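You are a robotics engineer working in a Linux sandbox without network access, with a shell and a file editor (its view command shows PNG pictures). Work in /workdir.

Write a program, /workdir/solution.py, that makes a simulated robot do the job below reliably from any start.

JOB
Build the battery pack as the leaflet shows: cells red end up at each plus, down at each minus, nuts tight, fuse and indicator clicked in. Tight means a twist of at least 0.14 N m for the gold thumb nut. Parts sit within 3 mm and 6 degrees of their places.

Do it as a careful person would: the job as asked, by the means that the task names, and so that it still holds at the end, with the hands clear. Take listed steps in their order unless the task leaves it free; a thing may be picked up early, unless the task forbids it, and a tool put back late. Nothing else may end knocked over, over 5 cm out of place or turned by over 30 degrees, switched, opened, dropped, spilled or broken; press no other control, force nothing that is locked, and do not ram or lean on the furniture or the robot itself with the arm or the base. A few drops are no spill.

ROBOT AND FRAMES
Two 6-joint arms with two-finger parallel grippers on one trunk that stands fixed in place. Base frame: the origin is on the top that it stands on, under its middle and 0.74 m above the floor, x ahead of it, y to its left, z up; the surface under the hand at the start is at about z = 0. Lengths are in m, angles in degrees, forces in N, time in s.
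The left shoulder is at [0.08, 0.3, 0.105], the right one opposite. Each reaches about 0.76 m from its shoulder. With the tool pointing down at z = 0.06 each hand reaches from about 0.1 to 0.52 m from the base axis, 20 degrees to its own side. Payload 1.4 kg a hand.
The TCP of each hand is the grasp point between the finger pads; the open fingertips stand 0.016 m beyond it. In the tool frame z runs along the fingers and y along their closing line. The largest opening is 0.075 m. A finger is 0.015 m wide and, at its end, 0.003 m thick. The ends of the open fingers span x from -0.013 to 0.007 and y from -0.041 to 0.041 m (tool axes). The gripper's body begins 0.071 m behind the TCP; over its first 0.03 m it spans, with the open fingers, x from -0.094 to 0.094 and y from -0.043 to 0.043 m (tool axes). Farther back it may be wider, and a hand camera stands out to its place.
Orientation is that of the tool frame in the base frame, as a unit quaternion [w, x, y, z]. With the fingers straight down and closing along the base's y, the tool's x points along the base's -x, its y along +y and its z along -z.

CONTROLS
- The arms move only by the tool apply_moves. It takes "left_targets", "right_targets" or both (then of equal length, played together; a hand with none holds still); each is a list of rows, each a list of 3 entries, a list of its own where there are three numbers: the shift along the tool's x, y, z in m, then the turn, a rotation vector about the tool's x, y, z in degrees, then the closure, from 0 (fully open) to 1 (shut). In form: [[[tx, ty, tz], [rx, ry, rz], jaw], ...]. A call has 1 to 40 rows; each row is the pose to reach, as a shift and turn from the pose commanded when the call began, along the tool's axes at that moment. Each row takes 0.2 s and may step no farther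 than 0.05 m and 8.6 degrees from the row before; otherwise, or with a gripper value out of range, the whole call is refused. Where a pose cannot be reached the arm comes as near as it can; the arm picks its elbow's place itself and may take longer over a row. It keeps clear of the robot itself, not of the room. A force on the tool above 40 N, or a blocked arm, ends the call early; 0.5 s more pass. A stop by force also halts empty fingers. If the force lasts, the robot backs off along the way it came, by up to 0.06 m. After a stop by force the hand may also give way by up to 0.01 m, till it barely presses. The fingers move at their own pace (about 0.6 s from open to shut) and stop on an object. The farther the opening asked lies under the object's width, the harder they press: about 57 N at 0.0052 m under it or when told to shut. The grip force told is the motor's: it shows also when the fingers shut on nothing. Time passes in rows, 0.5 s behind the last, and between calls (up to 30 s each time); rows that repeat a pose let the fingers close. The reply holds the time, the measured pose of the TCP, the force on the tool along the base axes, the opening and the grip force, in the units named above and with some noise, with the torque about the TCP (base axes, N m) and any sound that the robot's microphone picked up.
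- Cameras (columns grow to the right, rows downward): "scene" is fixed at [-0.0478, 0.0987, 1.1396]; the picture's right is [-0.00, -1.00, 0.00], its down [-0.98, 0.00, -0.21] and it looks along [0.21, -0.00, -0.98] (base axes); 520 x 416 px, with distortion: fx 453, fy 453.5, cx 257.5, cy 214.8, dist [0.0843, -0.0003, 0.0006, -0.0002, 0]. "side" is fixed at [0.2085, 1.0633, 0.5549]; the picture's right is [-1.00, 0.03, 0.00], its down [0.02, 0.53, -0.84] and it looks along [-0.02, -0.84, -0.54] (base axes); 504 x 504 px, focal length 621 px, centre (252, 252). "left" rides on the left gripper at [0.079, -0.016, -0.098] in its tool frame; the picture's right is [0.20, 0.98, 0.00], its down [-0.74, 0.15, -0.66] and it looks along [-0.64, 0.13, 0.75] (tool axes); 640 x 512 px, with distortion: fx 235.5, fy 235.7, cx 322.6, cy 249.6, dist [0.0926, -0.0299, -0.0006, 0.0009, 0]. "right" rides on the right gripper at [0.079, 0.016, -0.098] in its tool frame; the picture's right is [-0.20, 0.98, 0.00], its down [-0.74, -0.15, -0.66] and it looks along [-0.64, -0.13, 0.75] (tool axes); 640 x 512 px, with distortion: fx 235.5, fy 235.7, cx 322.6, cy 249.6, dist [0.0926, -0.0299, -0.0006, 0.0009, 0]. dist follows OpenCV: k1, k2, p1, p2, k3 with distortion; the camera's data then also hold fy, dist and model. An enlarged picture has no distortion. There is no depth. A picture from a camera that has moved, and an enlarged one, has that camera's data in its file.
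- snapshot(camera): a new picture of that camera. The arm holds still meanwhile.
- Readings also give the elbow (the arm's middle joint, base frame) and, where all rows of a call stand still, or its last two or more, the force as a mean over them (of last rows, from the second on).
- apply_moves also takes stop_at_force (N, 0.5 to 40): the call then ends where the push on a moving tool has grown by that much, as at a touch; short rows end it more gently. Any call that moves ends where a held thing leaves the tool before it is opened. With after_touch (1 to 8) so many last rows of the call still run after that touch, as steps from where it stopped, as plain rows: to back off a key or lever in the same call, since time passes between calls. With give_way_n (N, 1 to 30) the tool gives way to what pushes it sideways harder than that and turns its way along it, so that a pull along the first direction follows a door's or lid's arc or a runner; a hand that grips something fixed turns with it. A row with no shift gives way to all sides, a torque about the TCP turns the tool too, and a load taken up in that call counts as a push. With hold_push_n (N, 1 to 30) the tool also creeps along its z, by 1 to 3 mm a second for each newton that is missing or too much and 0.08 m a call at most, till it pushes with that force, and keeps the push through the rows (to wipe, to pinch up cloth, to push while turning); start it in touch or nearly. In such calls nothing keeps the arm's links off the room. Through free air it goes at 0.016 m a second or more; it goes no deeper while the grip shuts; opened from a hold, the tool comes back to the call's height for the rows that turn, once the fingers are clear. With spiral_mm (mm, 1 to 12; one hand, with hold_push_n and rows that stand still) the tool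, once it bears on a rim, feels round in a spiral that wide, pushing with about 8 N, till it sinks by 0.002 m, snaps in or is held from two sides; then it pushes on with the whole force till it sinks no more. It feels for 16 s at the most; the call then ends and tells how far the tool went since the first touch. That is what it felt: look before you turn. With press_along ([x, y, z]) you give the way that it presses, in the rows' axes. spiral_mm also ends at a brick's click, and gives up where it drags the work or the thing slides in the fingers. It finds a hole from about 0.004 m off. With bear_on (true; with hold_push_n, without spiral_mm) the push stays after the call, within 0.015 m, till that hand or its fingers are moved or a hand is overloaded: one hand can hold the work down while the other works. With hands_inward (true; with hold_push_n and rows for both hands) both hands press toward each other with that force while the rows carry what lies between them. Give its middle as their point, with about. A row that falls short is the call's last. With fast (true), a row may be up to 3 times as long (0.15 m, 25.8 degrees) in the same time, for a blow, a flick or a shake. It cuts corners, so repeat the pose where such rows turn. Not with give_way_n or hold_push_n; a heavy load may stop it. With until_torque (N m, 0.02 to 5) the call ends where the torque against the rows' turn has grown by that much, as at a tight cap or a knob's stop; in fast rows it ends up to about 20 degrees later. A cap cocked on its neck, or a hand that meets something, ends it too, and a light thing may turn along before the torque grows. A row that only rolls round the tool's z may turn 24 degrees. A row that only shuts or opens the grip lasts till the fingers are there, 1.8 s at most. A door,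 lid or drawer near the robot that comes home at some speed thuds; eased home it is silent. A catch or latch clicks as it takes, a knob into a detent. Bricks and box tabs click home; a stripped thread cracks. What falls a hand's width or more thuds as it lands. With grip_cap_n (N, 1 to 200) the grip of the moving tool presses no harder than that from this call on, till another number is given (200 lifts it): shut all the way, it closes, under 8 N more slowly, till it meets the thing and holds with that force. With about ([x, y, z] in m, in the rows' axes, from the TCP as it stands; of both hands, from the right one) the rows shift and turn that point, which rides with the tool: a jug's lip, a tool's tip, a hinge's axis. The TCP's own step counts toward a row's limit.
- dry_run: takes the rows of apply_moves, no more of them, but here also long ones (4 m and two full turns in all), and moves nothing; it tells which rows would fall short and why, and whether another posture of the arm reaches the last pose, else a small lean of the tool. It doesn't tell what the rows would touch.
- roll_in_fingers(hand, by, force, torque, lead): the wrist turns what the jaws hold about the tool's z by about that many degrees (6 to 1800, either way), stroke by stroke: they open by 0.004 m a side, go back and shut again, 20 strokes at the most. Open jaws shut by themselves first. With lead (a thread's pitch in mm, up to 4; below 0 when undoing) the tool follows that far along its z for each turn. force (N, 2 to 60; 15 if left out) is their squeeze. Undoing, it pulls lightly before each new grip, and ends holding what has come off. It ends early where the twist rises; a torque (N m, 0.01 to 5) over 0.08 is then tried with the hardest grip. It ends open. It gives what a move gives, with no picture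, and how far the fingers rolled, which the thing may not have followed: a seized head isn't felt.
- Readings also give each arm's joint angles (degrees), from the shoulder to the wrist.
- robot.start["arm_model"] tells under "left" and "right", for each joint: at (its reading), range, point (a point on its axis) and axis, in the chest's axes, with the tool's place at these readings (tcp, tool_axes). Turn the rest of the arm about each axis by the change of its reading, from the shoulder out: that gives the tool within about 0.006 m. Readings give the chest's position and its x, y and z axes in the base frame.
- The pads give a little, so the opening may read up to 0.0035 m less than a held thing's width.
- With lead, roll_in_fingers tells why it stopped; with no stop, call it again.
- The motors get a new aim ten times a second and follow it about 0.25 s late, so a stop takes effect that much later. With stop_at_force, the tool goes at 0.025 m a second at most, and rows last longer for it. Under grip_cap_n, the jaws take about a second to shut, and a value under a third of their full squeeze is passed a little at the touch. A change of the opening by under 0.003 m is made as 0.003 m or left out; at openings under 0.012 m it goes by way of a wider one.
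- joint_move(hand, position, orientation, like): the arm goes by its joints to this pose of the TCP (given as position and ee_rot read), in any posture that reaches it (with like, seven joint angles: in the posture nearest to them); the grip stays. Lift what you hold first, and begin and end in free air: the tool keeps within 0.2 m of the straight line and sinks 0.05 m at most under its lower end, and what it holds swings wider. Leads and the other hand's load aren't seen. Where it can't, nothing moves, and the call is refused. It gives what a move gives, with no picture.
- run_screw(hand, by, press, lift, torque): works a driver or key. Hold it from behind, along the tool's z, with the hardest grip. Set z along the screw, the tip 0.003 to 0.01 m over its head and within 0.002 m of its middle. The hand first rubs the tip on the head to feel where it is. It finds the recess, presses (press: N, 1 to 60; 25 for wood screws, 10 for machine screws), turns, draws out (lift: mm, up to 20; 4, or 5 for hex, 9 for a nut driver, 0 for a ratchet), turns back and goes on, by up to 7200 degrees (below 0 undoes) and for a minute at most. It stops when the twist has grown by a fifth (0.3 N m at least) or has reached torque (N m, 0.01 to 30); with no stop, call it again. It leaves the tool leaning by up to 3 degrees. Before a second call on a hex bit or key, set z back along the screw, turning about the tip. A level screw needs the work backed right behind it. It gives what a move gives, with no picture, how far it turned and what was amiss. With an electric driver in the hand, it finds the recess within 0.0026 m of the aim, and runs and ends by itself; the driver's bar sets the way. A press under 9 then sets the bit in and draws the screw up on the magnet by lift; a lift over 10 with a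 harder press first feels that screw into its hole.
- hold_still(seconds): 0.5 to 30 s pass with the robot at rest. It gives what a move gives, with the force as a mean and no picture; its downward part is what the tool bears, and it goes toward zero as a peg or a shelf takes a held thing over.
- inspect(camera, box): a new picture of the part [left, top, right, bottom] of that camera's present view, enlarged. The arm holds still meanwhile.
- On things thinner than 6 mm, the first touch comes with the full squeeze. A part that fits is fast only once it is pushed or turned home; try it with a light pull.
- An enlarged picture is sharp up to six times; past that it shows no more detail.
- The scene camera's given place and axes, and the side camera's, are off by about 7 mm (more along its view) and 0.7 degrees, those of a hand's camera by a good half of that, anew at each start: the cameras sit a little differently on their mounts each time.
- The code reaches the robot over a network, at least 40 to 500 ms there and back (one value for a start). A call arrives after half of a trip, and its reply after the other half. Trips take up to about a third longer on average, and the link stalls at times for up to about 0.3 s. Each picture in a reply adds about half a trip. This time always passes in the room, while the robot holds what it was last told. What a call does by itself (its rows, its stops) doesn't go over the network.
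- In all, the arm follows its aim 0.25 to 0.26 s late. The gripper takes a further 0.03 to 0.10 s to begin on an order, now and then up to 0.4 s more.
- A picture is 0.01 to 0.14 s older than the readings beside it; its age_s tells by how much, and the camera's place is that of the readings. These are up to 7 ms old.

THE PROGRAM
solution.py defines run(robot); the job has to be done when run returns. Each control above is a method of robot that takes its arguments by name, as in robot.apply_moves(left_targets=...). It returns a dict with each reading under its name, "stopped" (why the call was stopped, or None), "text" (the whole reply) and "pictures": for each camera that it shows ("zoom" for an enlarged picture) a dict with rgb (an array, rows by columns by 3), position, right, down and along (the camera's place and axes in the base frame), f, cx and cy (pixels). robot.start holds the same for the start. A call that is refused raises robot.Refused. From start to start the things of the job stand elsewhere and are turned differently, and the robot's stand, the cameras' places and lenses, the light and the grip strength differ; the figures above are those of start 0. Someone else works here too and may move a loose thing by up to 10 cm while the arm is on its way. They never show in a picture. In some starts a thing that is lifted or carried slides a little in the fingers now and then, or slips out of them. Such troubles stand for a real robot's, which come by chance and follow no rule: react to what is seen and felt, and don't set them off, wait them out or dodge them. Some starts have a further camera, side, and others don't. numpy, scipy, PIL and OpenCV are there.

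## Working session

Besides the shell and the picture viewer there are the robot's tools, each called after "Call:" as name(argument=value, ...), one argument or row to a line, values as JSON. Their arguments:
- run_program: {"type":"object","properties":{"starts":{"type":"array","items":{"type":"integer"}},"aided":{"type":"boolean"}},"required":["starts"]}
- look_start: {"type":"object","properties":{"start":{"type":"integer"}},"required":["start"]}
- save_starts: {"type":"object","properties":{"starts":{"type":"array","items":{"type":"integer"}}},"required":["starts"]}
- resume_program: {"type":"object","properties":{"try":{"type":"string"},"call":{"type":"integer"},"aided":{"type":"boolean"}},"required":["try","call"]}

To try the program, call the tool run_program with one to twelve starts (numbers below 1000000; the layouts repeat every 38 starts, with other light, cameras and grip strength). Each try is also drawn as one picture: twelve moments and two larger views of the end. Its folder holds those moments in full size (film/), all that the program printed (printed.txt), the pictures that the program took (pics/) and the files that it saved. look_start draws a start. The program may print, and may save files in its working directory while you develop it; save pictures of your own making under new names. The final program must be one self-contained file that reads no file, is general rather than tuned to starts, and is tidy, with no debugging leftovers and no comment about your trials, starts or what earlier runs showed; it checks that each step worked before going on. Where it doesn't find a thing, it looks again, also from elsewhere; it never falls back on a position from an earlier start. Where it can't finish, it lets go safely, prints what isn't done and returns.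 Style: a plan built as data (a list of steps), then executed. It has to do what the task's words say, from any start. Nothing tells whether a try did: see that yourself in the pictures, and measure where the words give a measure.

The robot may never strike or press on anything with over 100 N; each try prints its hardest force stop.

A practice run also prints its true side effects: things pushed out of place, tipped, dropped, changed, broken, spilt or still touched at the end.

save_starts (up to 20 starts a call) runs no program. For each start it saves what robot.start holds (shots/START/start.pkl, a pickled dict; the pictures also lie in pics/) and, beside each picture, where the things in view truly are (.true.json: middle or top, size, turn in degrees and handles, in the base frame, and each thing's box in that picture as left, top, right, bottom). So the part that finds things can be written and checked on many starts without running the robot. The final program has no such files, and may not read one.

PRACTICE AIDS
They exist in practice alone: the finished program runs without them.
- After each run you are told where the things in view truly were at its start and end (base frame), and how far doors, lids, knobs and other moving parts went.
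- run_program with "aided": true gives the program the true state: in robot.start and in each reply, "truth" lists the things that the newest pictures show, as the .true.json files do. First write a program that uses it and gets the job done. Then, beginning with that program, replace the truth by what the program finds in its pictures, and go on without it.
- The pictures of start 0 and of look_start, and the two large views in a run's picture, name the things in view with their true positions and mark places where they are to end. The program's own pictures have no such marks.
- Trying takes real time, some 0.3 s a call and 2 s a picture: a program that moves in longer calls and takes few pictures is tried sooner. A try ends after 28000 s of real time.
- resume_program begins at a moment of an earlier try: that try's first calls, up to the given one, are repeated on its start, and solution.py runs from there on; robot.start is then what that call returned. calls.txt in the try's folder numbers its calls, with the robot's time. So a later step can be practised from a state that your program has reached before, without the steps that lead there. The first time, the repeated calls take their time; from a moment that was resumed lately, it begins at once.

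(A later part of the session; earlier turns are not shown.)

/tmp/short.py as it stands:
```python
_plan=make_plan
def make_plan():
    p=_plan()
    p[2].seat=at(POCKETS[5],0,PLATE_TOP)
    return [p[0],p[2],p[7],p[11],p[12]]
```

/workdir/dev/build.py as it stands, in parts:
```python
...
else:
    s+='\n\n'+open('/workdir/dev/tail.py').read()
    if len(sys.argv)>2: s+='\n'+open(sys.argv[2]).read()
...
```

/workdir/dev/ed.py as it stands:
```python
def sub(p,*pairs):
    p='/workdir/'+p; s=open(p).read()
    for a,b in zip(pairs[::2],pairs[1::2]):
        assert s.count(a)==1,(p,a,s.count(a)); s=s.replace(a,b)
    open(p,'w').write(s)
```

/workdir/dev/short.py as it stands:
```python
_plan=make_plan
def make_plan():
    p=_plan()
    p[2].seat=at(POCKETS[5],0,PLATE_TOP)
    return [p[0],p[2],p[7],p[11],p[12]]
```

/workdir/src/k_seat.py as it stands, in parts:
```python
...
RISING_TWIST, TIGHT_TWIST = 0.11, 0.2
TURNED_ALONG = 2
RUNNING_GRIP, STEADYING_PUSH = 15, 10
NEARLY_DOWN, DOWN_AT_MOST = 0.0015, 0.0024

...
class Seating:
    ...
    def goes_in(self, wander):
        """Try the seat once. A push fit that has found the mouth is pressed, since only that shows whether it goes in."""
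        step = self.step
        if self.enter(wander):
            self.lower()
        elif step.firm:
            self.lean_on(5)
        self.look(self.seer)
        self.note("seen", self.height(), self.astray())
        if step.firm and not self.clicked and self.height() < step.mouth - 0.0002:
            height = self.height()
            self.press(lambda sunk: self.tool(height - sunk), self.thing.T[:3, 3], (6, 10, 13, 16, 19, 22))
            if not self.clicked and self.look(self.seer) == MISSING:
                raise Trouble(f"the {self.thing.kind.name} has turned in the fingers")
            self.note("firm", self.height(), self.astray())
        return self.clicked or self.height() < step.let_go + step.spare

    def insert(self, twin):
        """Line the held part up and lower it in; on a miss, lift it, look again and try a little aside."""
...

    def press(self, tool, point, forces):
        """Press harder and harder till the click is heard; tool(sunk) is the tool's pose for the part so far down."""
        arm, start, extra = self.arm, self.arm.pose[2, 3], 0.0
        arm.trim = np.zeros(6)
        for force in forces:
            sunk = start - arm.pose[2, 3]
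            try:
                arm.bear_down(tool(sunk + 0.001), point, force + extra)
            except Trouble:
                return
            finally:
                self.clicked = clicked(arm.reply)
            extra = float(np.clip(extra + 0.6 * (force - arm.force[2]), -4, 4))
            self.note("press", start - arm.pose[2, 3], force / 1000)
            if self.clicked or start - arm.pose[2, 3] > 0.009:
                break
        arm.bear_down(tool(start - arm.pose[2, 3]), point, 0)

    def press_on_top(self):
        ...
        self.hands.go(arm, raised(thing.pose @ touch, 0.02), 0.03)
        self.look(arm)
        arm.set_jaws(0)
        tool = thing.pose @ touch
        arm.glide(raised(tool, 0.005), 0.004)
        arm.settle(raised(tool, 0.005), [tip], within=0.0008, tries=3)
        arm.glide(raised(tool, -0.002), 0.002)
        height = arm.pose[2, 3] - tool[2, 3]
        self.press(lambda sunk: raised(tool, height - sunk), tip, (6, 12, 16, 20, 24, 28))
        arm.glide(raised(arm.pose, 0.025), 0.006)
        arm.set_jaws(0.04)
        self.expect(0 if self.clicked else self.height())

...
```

Call:
run_program(
  starts=[50,56],
)

```text
start 50: the program ran to its end; ended at 432 s after 304 calls; force stops 0; side effects: none; picture: runs/050_start50/film.png
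truly, at the start (base frame, m): pack base middle [0.363, -0.17, 0.046], turned -55.0 degrees; lithium cell middle [0.265, -0.309, 0.037], turned -87.0 degrees; lithium cell middle [0.268, -0.361, 0.037], turned -87.0 degrees; lithium cell middle [0.271, -0.413, 0.037], turned -87.0 degrees; lithium cell middle [0.319, -0.306, 0.037], turned -87.0 degrees; lithium cell middle [0.322, -0.358, 0.037], turned -87.0 degrees; lithium cell middle [0.325, -0.41, 0.037], turned -87.0 degrees; spacer frame middle [0.36, 0.057, 0.02], turned -89.0 degrees; contact bridge middle [0.43, 0.058, 0.021], turned -89.0 degrees; gold thumb nut middle [0.158, -0.191, 0.007], turned -46.0 degrees; gold thumb nut middle [0.176, -0.329, 0.007], turned -30.0 degrees; plug-in fuse middle [0.198, 0.047, 0.005], turned -150.0 degrees; charge indicator middle [0.143, -0.029, 0.008], turned 92.0 degrees; cell block middle [0.295, -0.36, 0.008], turned -87.0 degrees; frame rest middle [0.395, 0.058, 0.008], turned -89.0 degrees; fuse holder middle [0.255, 0.075, 0.005], turned -90.0 degrees
truly, at the end (base frame, m): pack base middle [0.363, -0.17, 0.046], turned -55.0 degrees; lithium cell middle [0.396, -0.217, 0.041], turned -142.0 degrees; lithium cell middle [0.268, -0.361, 0.037], turned -87.0 degrees; lithium cell middle [0.271, -0.413, 0.037], turned -87.0 degrees; lithium cell middle [0.331, -0.122, 0.041], turned 38.0 degrees; lithium cell middle [0.322, -0.358, 0.037], turned -87.0 degrees; lithium cell middle [0.325, -0.41, 0.037], turned -87.0 degrees; spacer frame middle [0.36, 0.057, 0.02], turned -89.0 degrees; contact bridge middle [0.363, -0.17, 0.078], turned -56.0 degrees; gold thumb nut middle [0.158, -0.191, 0.007], turned -46.0 degrees; gold thumb nut middle [0.176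, -0.329, 0.007], turned -30.0 degrees; plug-in fuse middle [0.343, -0.141, 0.088], turned -56.0 degrees; charge indicator middle [0.38, -0.195, 0.087], turned -56.0 degrees; cell block middle [0.295, -0.36, 0.008], turned -87.0 degrees; signal generator middle [0.325, 0.575, 0.048], turned -90.0 degrees; oscilloscope middle [0.325, 0.76, 0.068], turned -90.0 degrees
fuse clicked in: the fuse is not where it was
END calls 304 t 431.7 real 471

start 56: the program ran to its end; ended at 390 s after 300 calls; force stops 0; side effects: none; picture: runs/050_start56/film.png
truly, at the start (base frame, m): pack base middle [0.278, 0.014, 0.046], turned -174.0 degrees; lithium cell middle [0.374, -0.119, 0.037], turned -74.0 degrees; lithium cell middle [0.388, -0.169, 0.037], turned -74.0 degrees; lithium cell middle [0.403, -0.219, 0.037], turned -74.0 degrees; lithium cell middle [0.426, -0.104, 0.037], turned -74.0 degrees; lithium cell middle [0.44, -0.154, 0.037], turned -74.0 degrees; lithium cell middle [0.455, -0.204, 0.037], turned -74.0 degrees; spacer frame middle [0.375, 0.226, 0.02], turned -85.0 degrees; contact bridge middle [0.445, 0.231, 0.021], turned -85.0 degrees; gold thumb nut middle [0.262, -0.084, 0.007], turned 60.0 degrees; gold thumb nut middle [0.309, -0.106, 0.007], turned -66.0 degrees; plug-in fuse middle [0.169, 0.165, 0.005], turned -103.0 degrees; charge indicator middle [0.299, 0.168, 0.008], turned -43.0 degrees; frame rest middle [0.41, 0.228, 0.008], turned -85.0 degrees; cell block middle [0.414, -0.161, 0.008], turned -74.0 degrees; fuse holder middle [0.255, 0.275, 0.005], turned -90.0 degrees
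truly, at the end (base frame, m): pack base middle [0.278, 0.014, 0.046], turned -174.0 degrees; lithium cell middle [0.336, 0.02, 0.041], turned -98.0 degrees; lithium cell middle [0.388, -0.169, 0.037], turned -74.0 degrees; lithium cell middle [0.403, -0.219, 0.037], turned -74.0 degrees; lithium cell middle [0.221, 0.008, 0.041], turned -83.0 degrees; lithium cell middle [0.44, -0.154, 0.037], turned -74.0 degrees; lithium cell middle [0.455, -0.204, 0.037], turned -74.0 degrees; spacer frame middle [0.375, 0.226, 0.02], turned -85.0 degrees; contact bridge middle [0.279, 0.014, 0.078], turned -174.0 degrees; gold thumb nut middle [0.262, -0.084, 0.007], turned 60.0 degrees; gold thumb nut middle [0.309, -0.106, 0.007], turned -66.0 degrees; plug-in fuse middle [0.315, 0.017, 0.088], turned -174.0 degrees; charge indicator middle [0.249, 0.011, 0.087], turned -174.0 degrees; keypad board middle [0.29, -0.585, 0.027], turned -90.0 degrees; fuse holder middle [0.255, 0.275, 0.005], turned -90.0 degrees; plate rest middle [0.33, -0.585, 0.009], turned -90.0 degrees
indicator clicked in: the indicator has not clicked in
END calls 300 t 390.2 real 450
```

```bash
cd /workdir && for s in 50 56; do echo "=== $s"; awk '/STEP 3/{f=1} f' runs/050_start$s/log.txt | grep -v -e ' find ' -e creep -e ' pack ' -e found | cut -c1-110 | head -62; done
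```

```text
=== 50
c153 t210 STEP 3 fuse clicked in real 217
c156 t214   plan fuse [204.9   41.2    4.22] L+90@13~Rf-10@19 8.3 6s
c159 t222     look l fus 0.02/121 d0.0 a0.0
c159 t222 >>> fuse clicked in: the fuse is not where it was
c178 t244   plan fuse [131.82  94.79   4.3 ] L+90@13~Rf-10@19 8.2 3s
c181 t252     look l fus 0.90/119 d2.1 a0.2
c184 t255     look l fus 0.92/119 d0.3 a0.1
c187 t259     gripped w 24.2 F 58
c189 t261     look l fus 0.98/81 d0.8 a1.2
c189 t261   plan fuse [130.02  96.86  33.2 ] L+89@13~Rf-10@19 7.9 1s
c192 t266     look l fus 0.60/82 d0.1 a0.1
c195 t273     look r fus 0.95/60 d2.1 a1.3
c198 t276     look r fus 0.94/46 d0.6 a0.3
c203 t283     gripped w 9.0 F 58
c206 t286     look r fus 0.95/35 d0.7 a0.4
c206 t286   plan fuse [308.97 127.23 107.34] Rf-10@19 0.6 0s
c211 t294     look r fus 0.85/35 d0.3 a0.2
c212 t294     look r fus 0.93/20 d0.0 a0.0; bas 0.94/190 d0.5 a0.1; bri 0.97/141 d0.4 a0.1; cel 0.00/0 d0.0 a0
c218 t300     look r fus 0.97/34 d0.3 a0.3; bas 0.87/136 d0.2 a0.0; bri 0.99/156 d0.2 a0.1; cel 0.00/0 d0.0 a0
c218 t300     doubt 13.4 0.53 F [ 0.  -0.1 -0.7]
c221 t308     look l fus 0.92/44 d0.7 a0.1; bas 0.87/664 d0.9 a0.4; bri 0.96/220 d0.4 a0.2; cel 0.96/32 d0.1 a
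c222 t308     look l fus 0.89/58 d0.1 a0.1; bas 0.88/515 d0.1 a0.1; bri 0.94/266 d0.0 a0.2; cel 0.96/21 d0.0 a
c230 t318     down 5.2 0.28 F [-0.6 -0.4  2.2]
c231 t319     down 4.9 0.49 F [-0.2 -0.9  5.1]
c232 t319     look l fus 0.99/42 d0.6 a0.1; bas 0.87/544 d0.3 a0.0; bri 0.94/248 d0.3 a0.1; cel 0.99/22 d0.0 a
c232 t319     seen 5.3 0.69 F [-0.2 -0.9  5.1]
c233 t321     press -0.0 6.00 F [-0.5  0.2  5.4]
c234 t323     press 1.3 10.00 F [-0.1 -0.1 10.1]
c235 t324     press 2.8 13.00 F [-0.9  0.1 11. ]
c236 t326    !! apply_moves {'heard': 'snap'} None
c236 t326     press 7.1 16.00 F [-0.8 -0.2 15.6]
c237 t329     firm -0.3 0.41 F [1.7 0.  1.5]
c240 t332     look l fus 1.00/37 d0.4 a0.0; bas 0.88/559 d0.1 a0.0; bri 0.94/252 d0.1 a0.1; cel 0.98/22 d0.0 a
c240 t332     home 0.2 0.10 F [ 0.8 -0.4 -1.4]
c240 t332 >>> done: fuse clicked in
c240 t332 STEP 4 indicator clicked in real 366
c245 t342   plan indicator [140.88 -26.4   -1.1 ] R+0@13_R+0@13 6.4 0s
c248 t346     look r ind 0.94/231 d0.2 a1.0
c251 t349     look r ind 0.99/219 d0.2 a0.3
c253 t353     gripped w 34.7 F 58
c255 t355     look r ind 0.96/190 d0.1 a0.6
c255 t355   plan indicator [139.71 -27.38  27.19] R+1@13_R+0@13 6.3 0s
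c259 t364     look r ind 0.98/190 d0.1 a0.1
c265 t373     look r ind 0.99/228 d1.2 a0.5
c265 t373   plan indicator [ 194.93 -469.72   -1.19] R+0@13 1.1 0s
c269 t384     look r ind 0.99/225 d0.4 a0.2
c272 t387     look r ind 1.00/224 d0.7 a0.1
c274 t391     gripped w 34.7 F 58
c276 t393     look r ind 1.00/177 d0.4 a0.1
c276 t393   plan indicator [ 193.82 -467.44   29.11] R+0@12 1.0 0s
c279 t397     look r ind 1.00/177 d0.2 a0.1
c280 t397     look r ind 1.00/116 d0.0 a0.1; bas 0.92/578 d0.7 a0.1; bri 0.98/227 d0.3 a0.2; fus 0.86/35 d0.2 
c286 t404     look r ind 1.00/123 d0.0 a0.1; bas 0.91/548 d1.0 a0.1; bri 0.99/162 d0.1 a0.0; fus 0.82/42 d0.3 
c286 t404     doubt 13.5 0.29 F [-0.9 -0.1 -0.2]
c289 t407     look r ind 1.00/126 d0.0 a0.0; bas 0.92/573 d0.3 a0.1; bri 0.99/163 d0.0 a0.0; fus 1.00/33 d0.0 
c289 t407     seen 2.5 0.34 F [2.3 1.5 0.3]
c290 t410     press 2.6 6.00 F [1.2 0.  7.4]
c291 t412     press 3.0 10.00 F [ 0.9  0.3 11. ]
c292 t413     press 3.3 13.00 F [ 1.3 -0.3 12.9]
c293 t415     press 3.6 16.00 F [ 0.2  0.2 14.9]
c294 t416    !! apply_moves {'heard': 'snap'} None
c294 t416     press 4.9 19.00 F [ 0.9  0.5 19. ]
=== 56
c166 t204 STEP 3 fuse clicked in real 234
c171 t212   plan fuse [181.53 162.93   4.43] L+90@13~Rf-10@19 8.2 3s
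c174 t219     look l fus 0.93/121 d0.8 a1.0
c177 t221     look l fus 0.95/119 d0.3 a0.2
c180 t225     gripped w 24.4 F 58
c182 t227     look l fus 0.99/83 d1.1 a1.4
c182 t227   plan fuse [179.92 165.46  33.5 ] L+89@13~Rf-10@19 8.0 2s
c185 t231     look l fus 0.97/82 d0.4 a0.4
c189 t239     look r fus 0.81/69 d2.3 a0.7
c193 t243     look r fus 0.92/66 d0.8 a0.3
c195 t246     gripped w 8.9 F 58
c198 t249     look r fus 0.74/37 d0.7 a0.4
c198 t249   plan fuse [273.67  82.04 119.11] Rf+10@18 0.5 0s
c204 t260     look r fus 0.92/37 d0.2 a0.2
c205 t260     look r fus 0.92/22 d0.0 a0.0; bas 1.00/220 d0.2 a0.0; bri 0.99/248 d0.4 a0.2; cel 0.00/0 d0.0 a0
c212 t267     look r fus 0.90/31 d0.1 a0.1; bas 1.00/141 d0.2 a0.0; bri 0.96/162 d0.1 a0.0; cel 0.00/0 d0.0 a0
c212 t267     doubt 12.6 0.58 F [0.5 0.2 0. ]
c216 t274     look l fus 0.97/50 d0.5 a0.1; bas 0.87/453 d0.5 a0.0; bri 0.95/240 d0.2 a0.3; cel 0.91/51 d0.1 a
c217 t274     look l fus 0.93/91 d0.3 a0.1; bas 0.83/33 d0.2 a0.0; bri 0.91/283 d0.1 a0.0; cel 0.00/0 d0.0 a0.
c223 t282     down 5.3 0.28 F [-0.7 -0.5  4.1]
c224 t283     down 4.9 0.47 F [1.7 0.5 7. ]
c225 t283     look l fus 0.89/76 d1.5 a0.2; bas 0.86/45 d0.3 a0.0; bri 0.97/259 d0.2 a0.0; cel 0.00/0 d0.0 a0.
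c225 t283     seen 5.7 0.87 F [1.7 0.5 7. ]
c226 t285     press 0.6 6.00 F [0.  0.3 5.8]
c227 t287     press 1.9 10.00 F [ 0.4 -0.2  8.5]
c228 t289     press 4.5 13.00 F [ 0.1  1.1 13.9]
c229 t290    !! apply_moves {'heard': 'snap'} None
c229 t290     press 7.8 16.00 F [ 0.1  0.  17.1]
c230 t293     firm 0.0 0.44 F [ 0.8 -0.5  1.4]
c233 t296     look l fus 0.99/61 d0.3 a0.0; bas 0.78/72 d0.1 a0.0; bri 0.96/247 d0.1 a0.0; cel 0.00/0 d0.0 a0.
c233 t296     home 0.1 0.19 F [-0.8 -1.6 -1.3]
c233 t296 >>> done: fuse clicked in
c233 t296 STEP 4 indicator clicked in real 350
c238 t303   plan indicator [303.2  172.52  -1.07] L+0@13 1.0 0s
c241 t311     look l ind 1.00/227 d1.4 a0.4
c245 t314     look l ind 1.00/224 d0.2 a0.1
c250 t320     gripped w 35.0 F 58
c252 t322     look l ind 1.00/165 d2.3 a0.7
c252 t322   plan indicator [299.74 175.29  27.15] L+0@11 2.1 0s
c255 t327     look l ind 0.99/167 d0.0 a0.1
c256 t327     look l ind 0.99/120 d0.0 a0.1; bas 0.92/588 d0.7 a0.1; bri 0.98/216 d0.1 a0.2; fus 0.77/35 d0.2 
c261 t332     look l ind 1.00/149 d0.0 a0.0; bas 0.93/631 d0.2 a0.0; bri 0.98/198 d0.1 a0.1; fus 0.74/45 d0.1 
c261 t332     doubt 13.3 0.28 F [0.8 0.1 1. ]
c265 t337     look l ind 0.98/149 d0.0 a0.0; bas 0.92/641 d0.2 a0.0; bri 0.97/179 d0.1 a0.1; fus 0.78/47 d0.1 
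c265 t337     seen 2.7 0.33 F [0.5 0.1 0.2]
c266 t339     press 1.8 6.00 F [0.1 0.  5.2]
c267 t340     press 2.6 10.00 F [ 0.8 -1.4 12.5]
c268 t342     press 2.9 13.00 F [-0.4  0.3 13.4]
c269 t343     press 3.2 16.00 F [-0.9  0.1 14.7]
c270 t344     press 3.6 19.00 F [ 0.  -1.1 18. ]
c271 t346     press 3.9 22.00 F [-0.3 -0.5 23.3]
c273 t349     look l ind 0.99/116 d0.0 a0.0; bas 0.90/654 d0.5 a0.1; bri 0.98/173 d0.3 a0.1; fus 0.75/49 d0.2 
c273 t349     firm 0.9 0.42 F [0.1 0.  0.9]
c276 t353     look l ind 1.00/167 d0.8 a0.1; bas 0.94/643 d0.3 a0.0; bri 1.00/168 d0.0 a0.0; fus 0.77/47 d0.1 
c276 t353     home 1.2 0.36 F [ 0.4 -0.5  0.4]
c276 t353 >>> indicator clicked in: the indicator has not clicked in
c283 t363     look l ind 0.99/99 d0.4 a0.1; bas 0.89/381 d0.5 a0.2; bri 0.99/204 d0.1 a0.0; fus 0.30/10 d0.0 a
c287 t370     press 0.8 6.00 F [0.4 0.3 6.1]
c288 t372     press 1.7 12.00 F [-1.2 -0.3 13.3]
c289 t373     press 2.2 16.00 F [ 0.1 -1.2 15. ]
c290 t375    !! apply_moves {'heard': 'snap'} None
c290 t375     press 3.7 20.00 F [ 0.5 -0.5 19.7]
```

```bash
cd /workdir && cat > /tmp/e.py <<'E'
import sys; sys.path.insert(0,'/workdir/dev')
from ed import sub
sub('src/k_seat.py','def press(self, tool, point, forces):','def press(self, tool, point):','for force in forces:','for force in PRESSES:',
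'self.thing.T[:3, 3], (6, 10, 13, 16, 19, 22))','self.thing.T[:3, 3])','tip, (6, 12, 16, 20, 24, 28))','tip)',
'TURNED_ALONG = 2\n','TURNED_ALONG = 2\nPRESSES = (6, 10, 13, 16, 19, 22, 25, 28)\n')
E
python3 /tmp/e.py && python3 dev/build.py dev dev/short.py
```

```text
3010 lines
```

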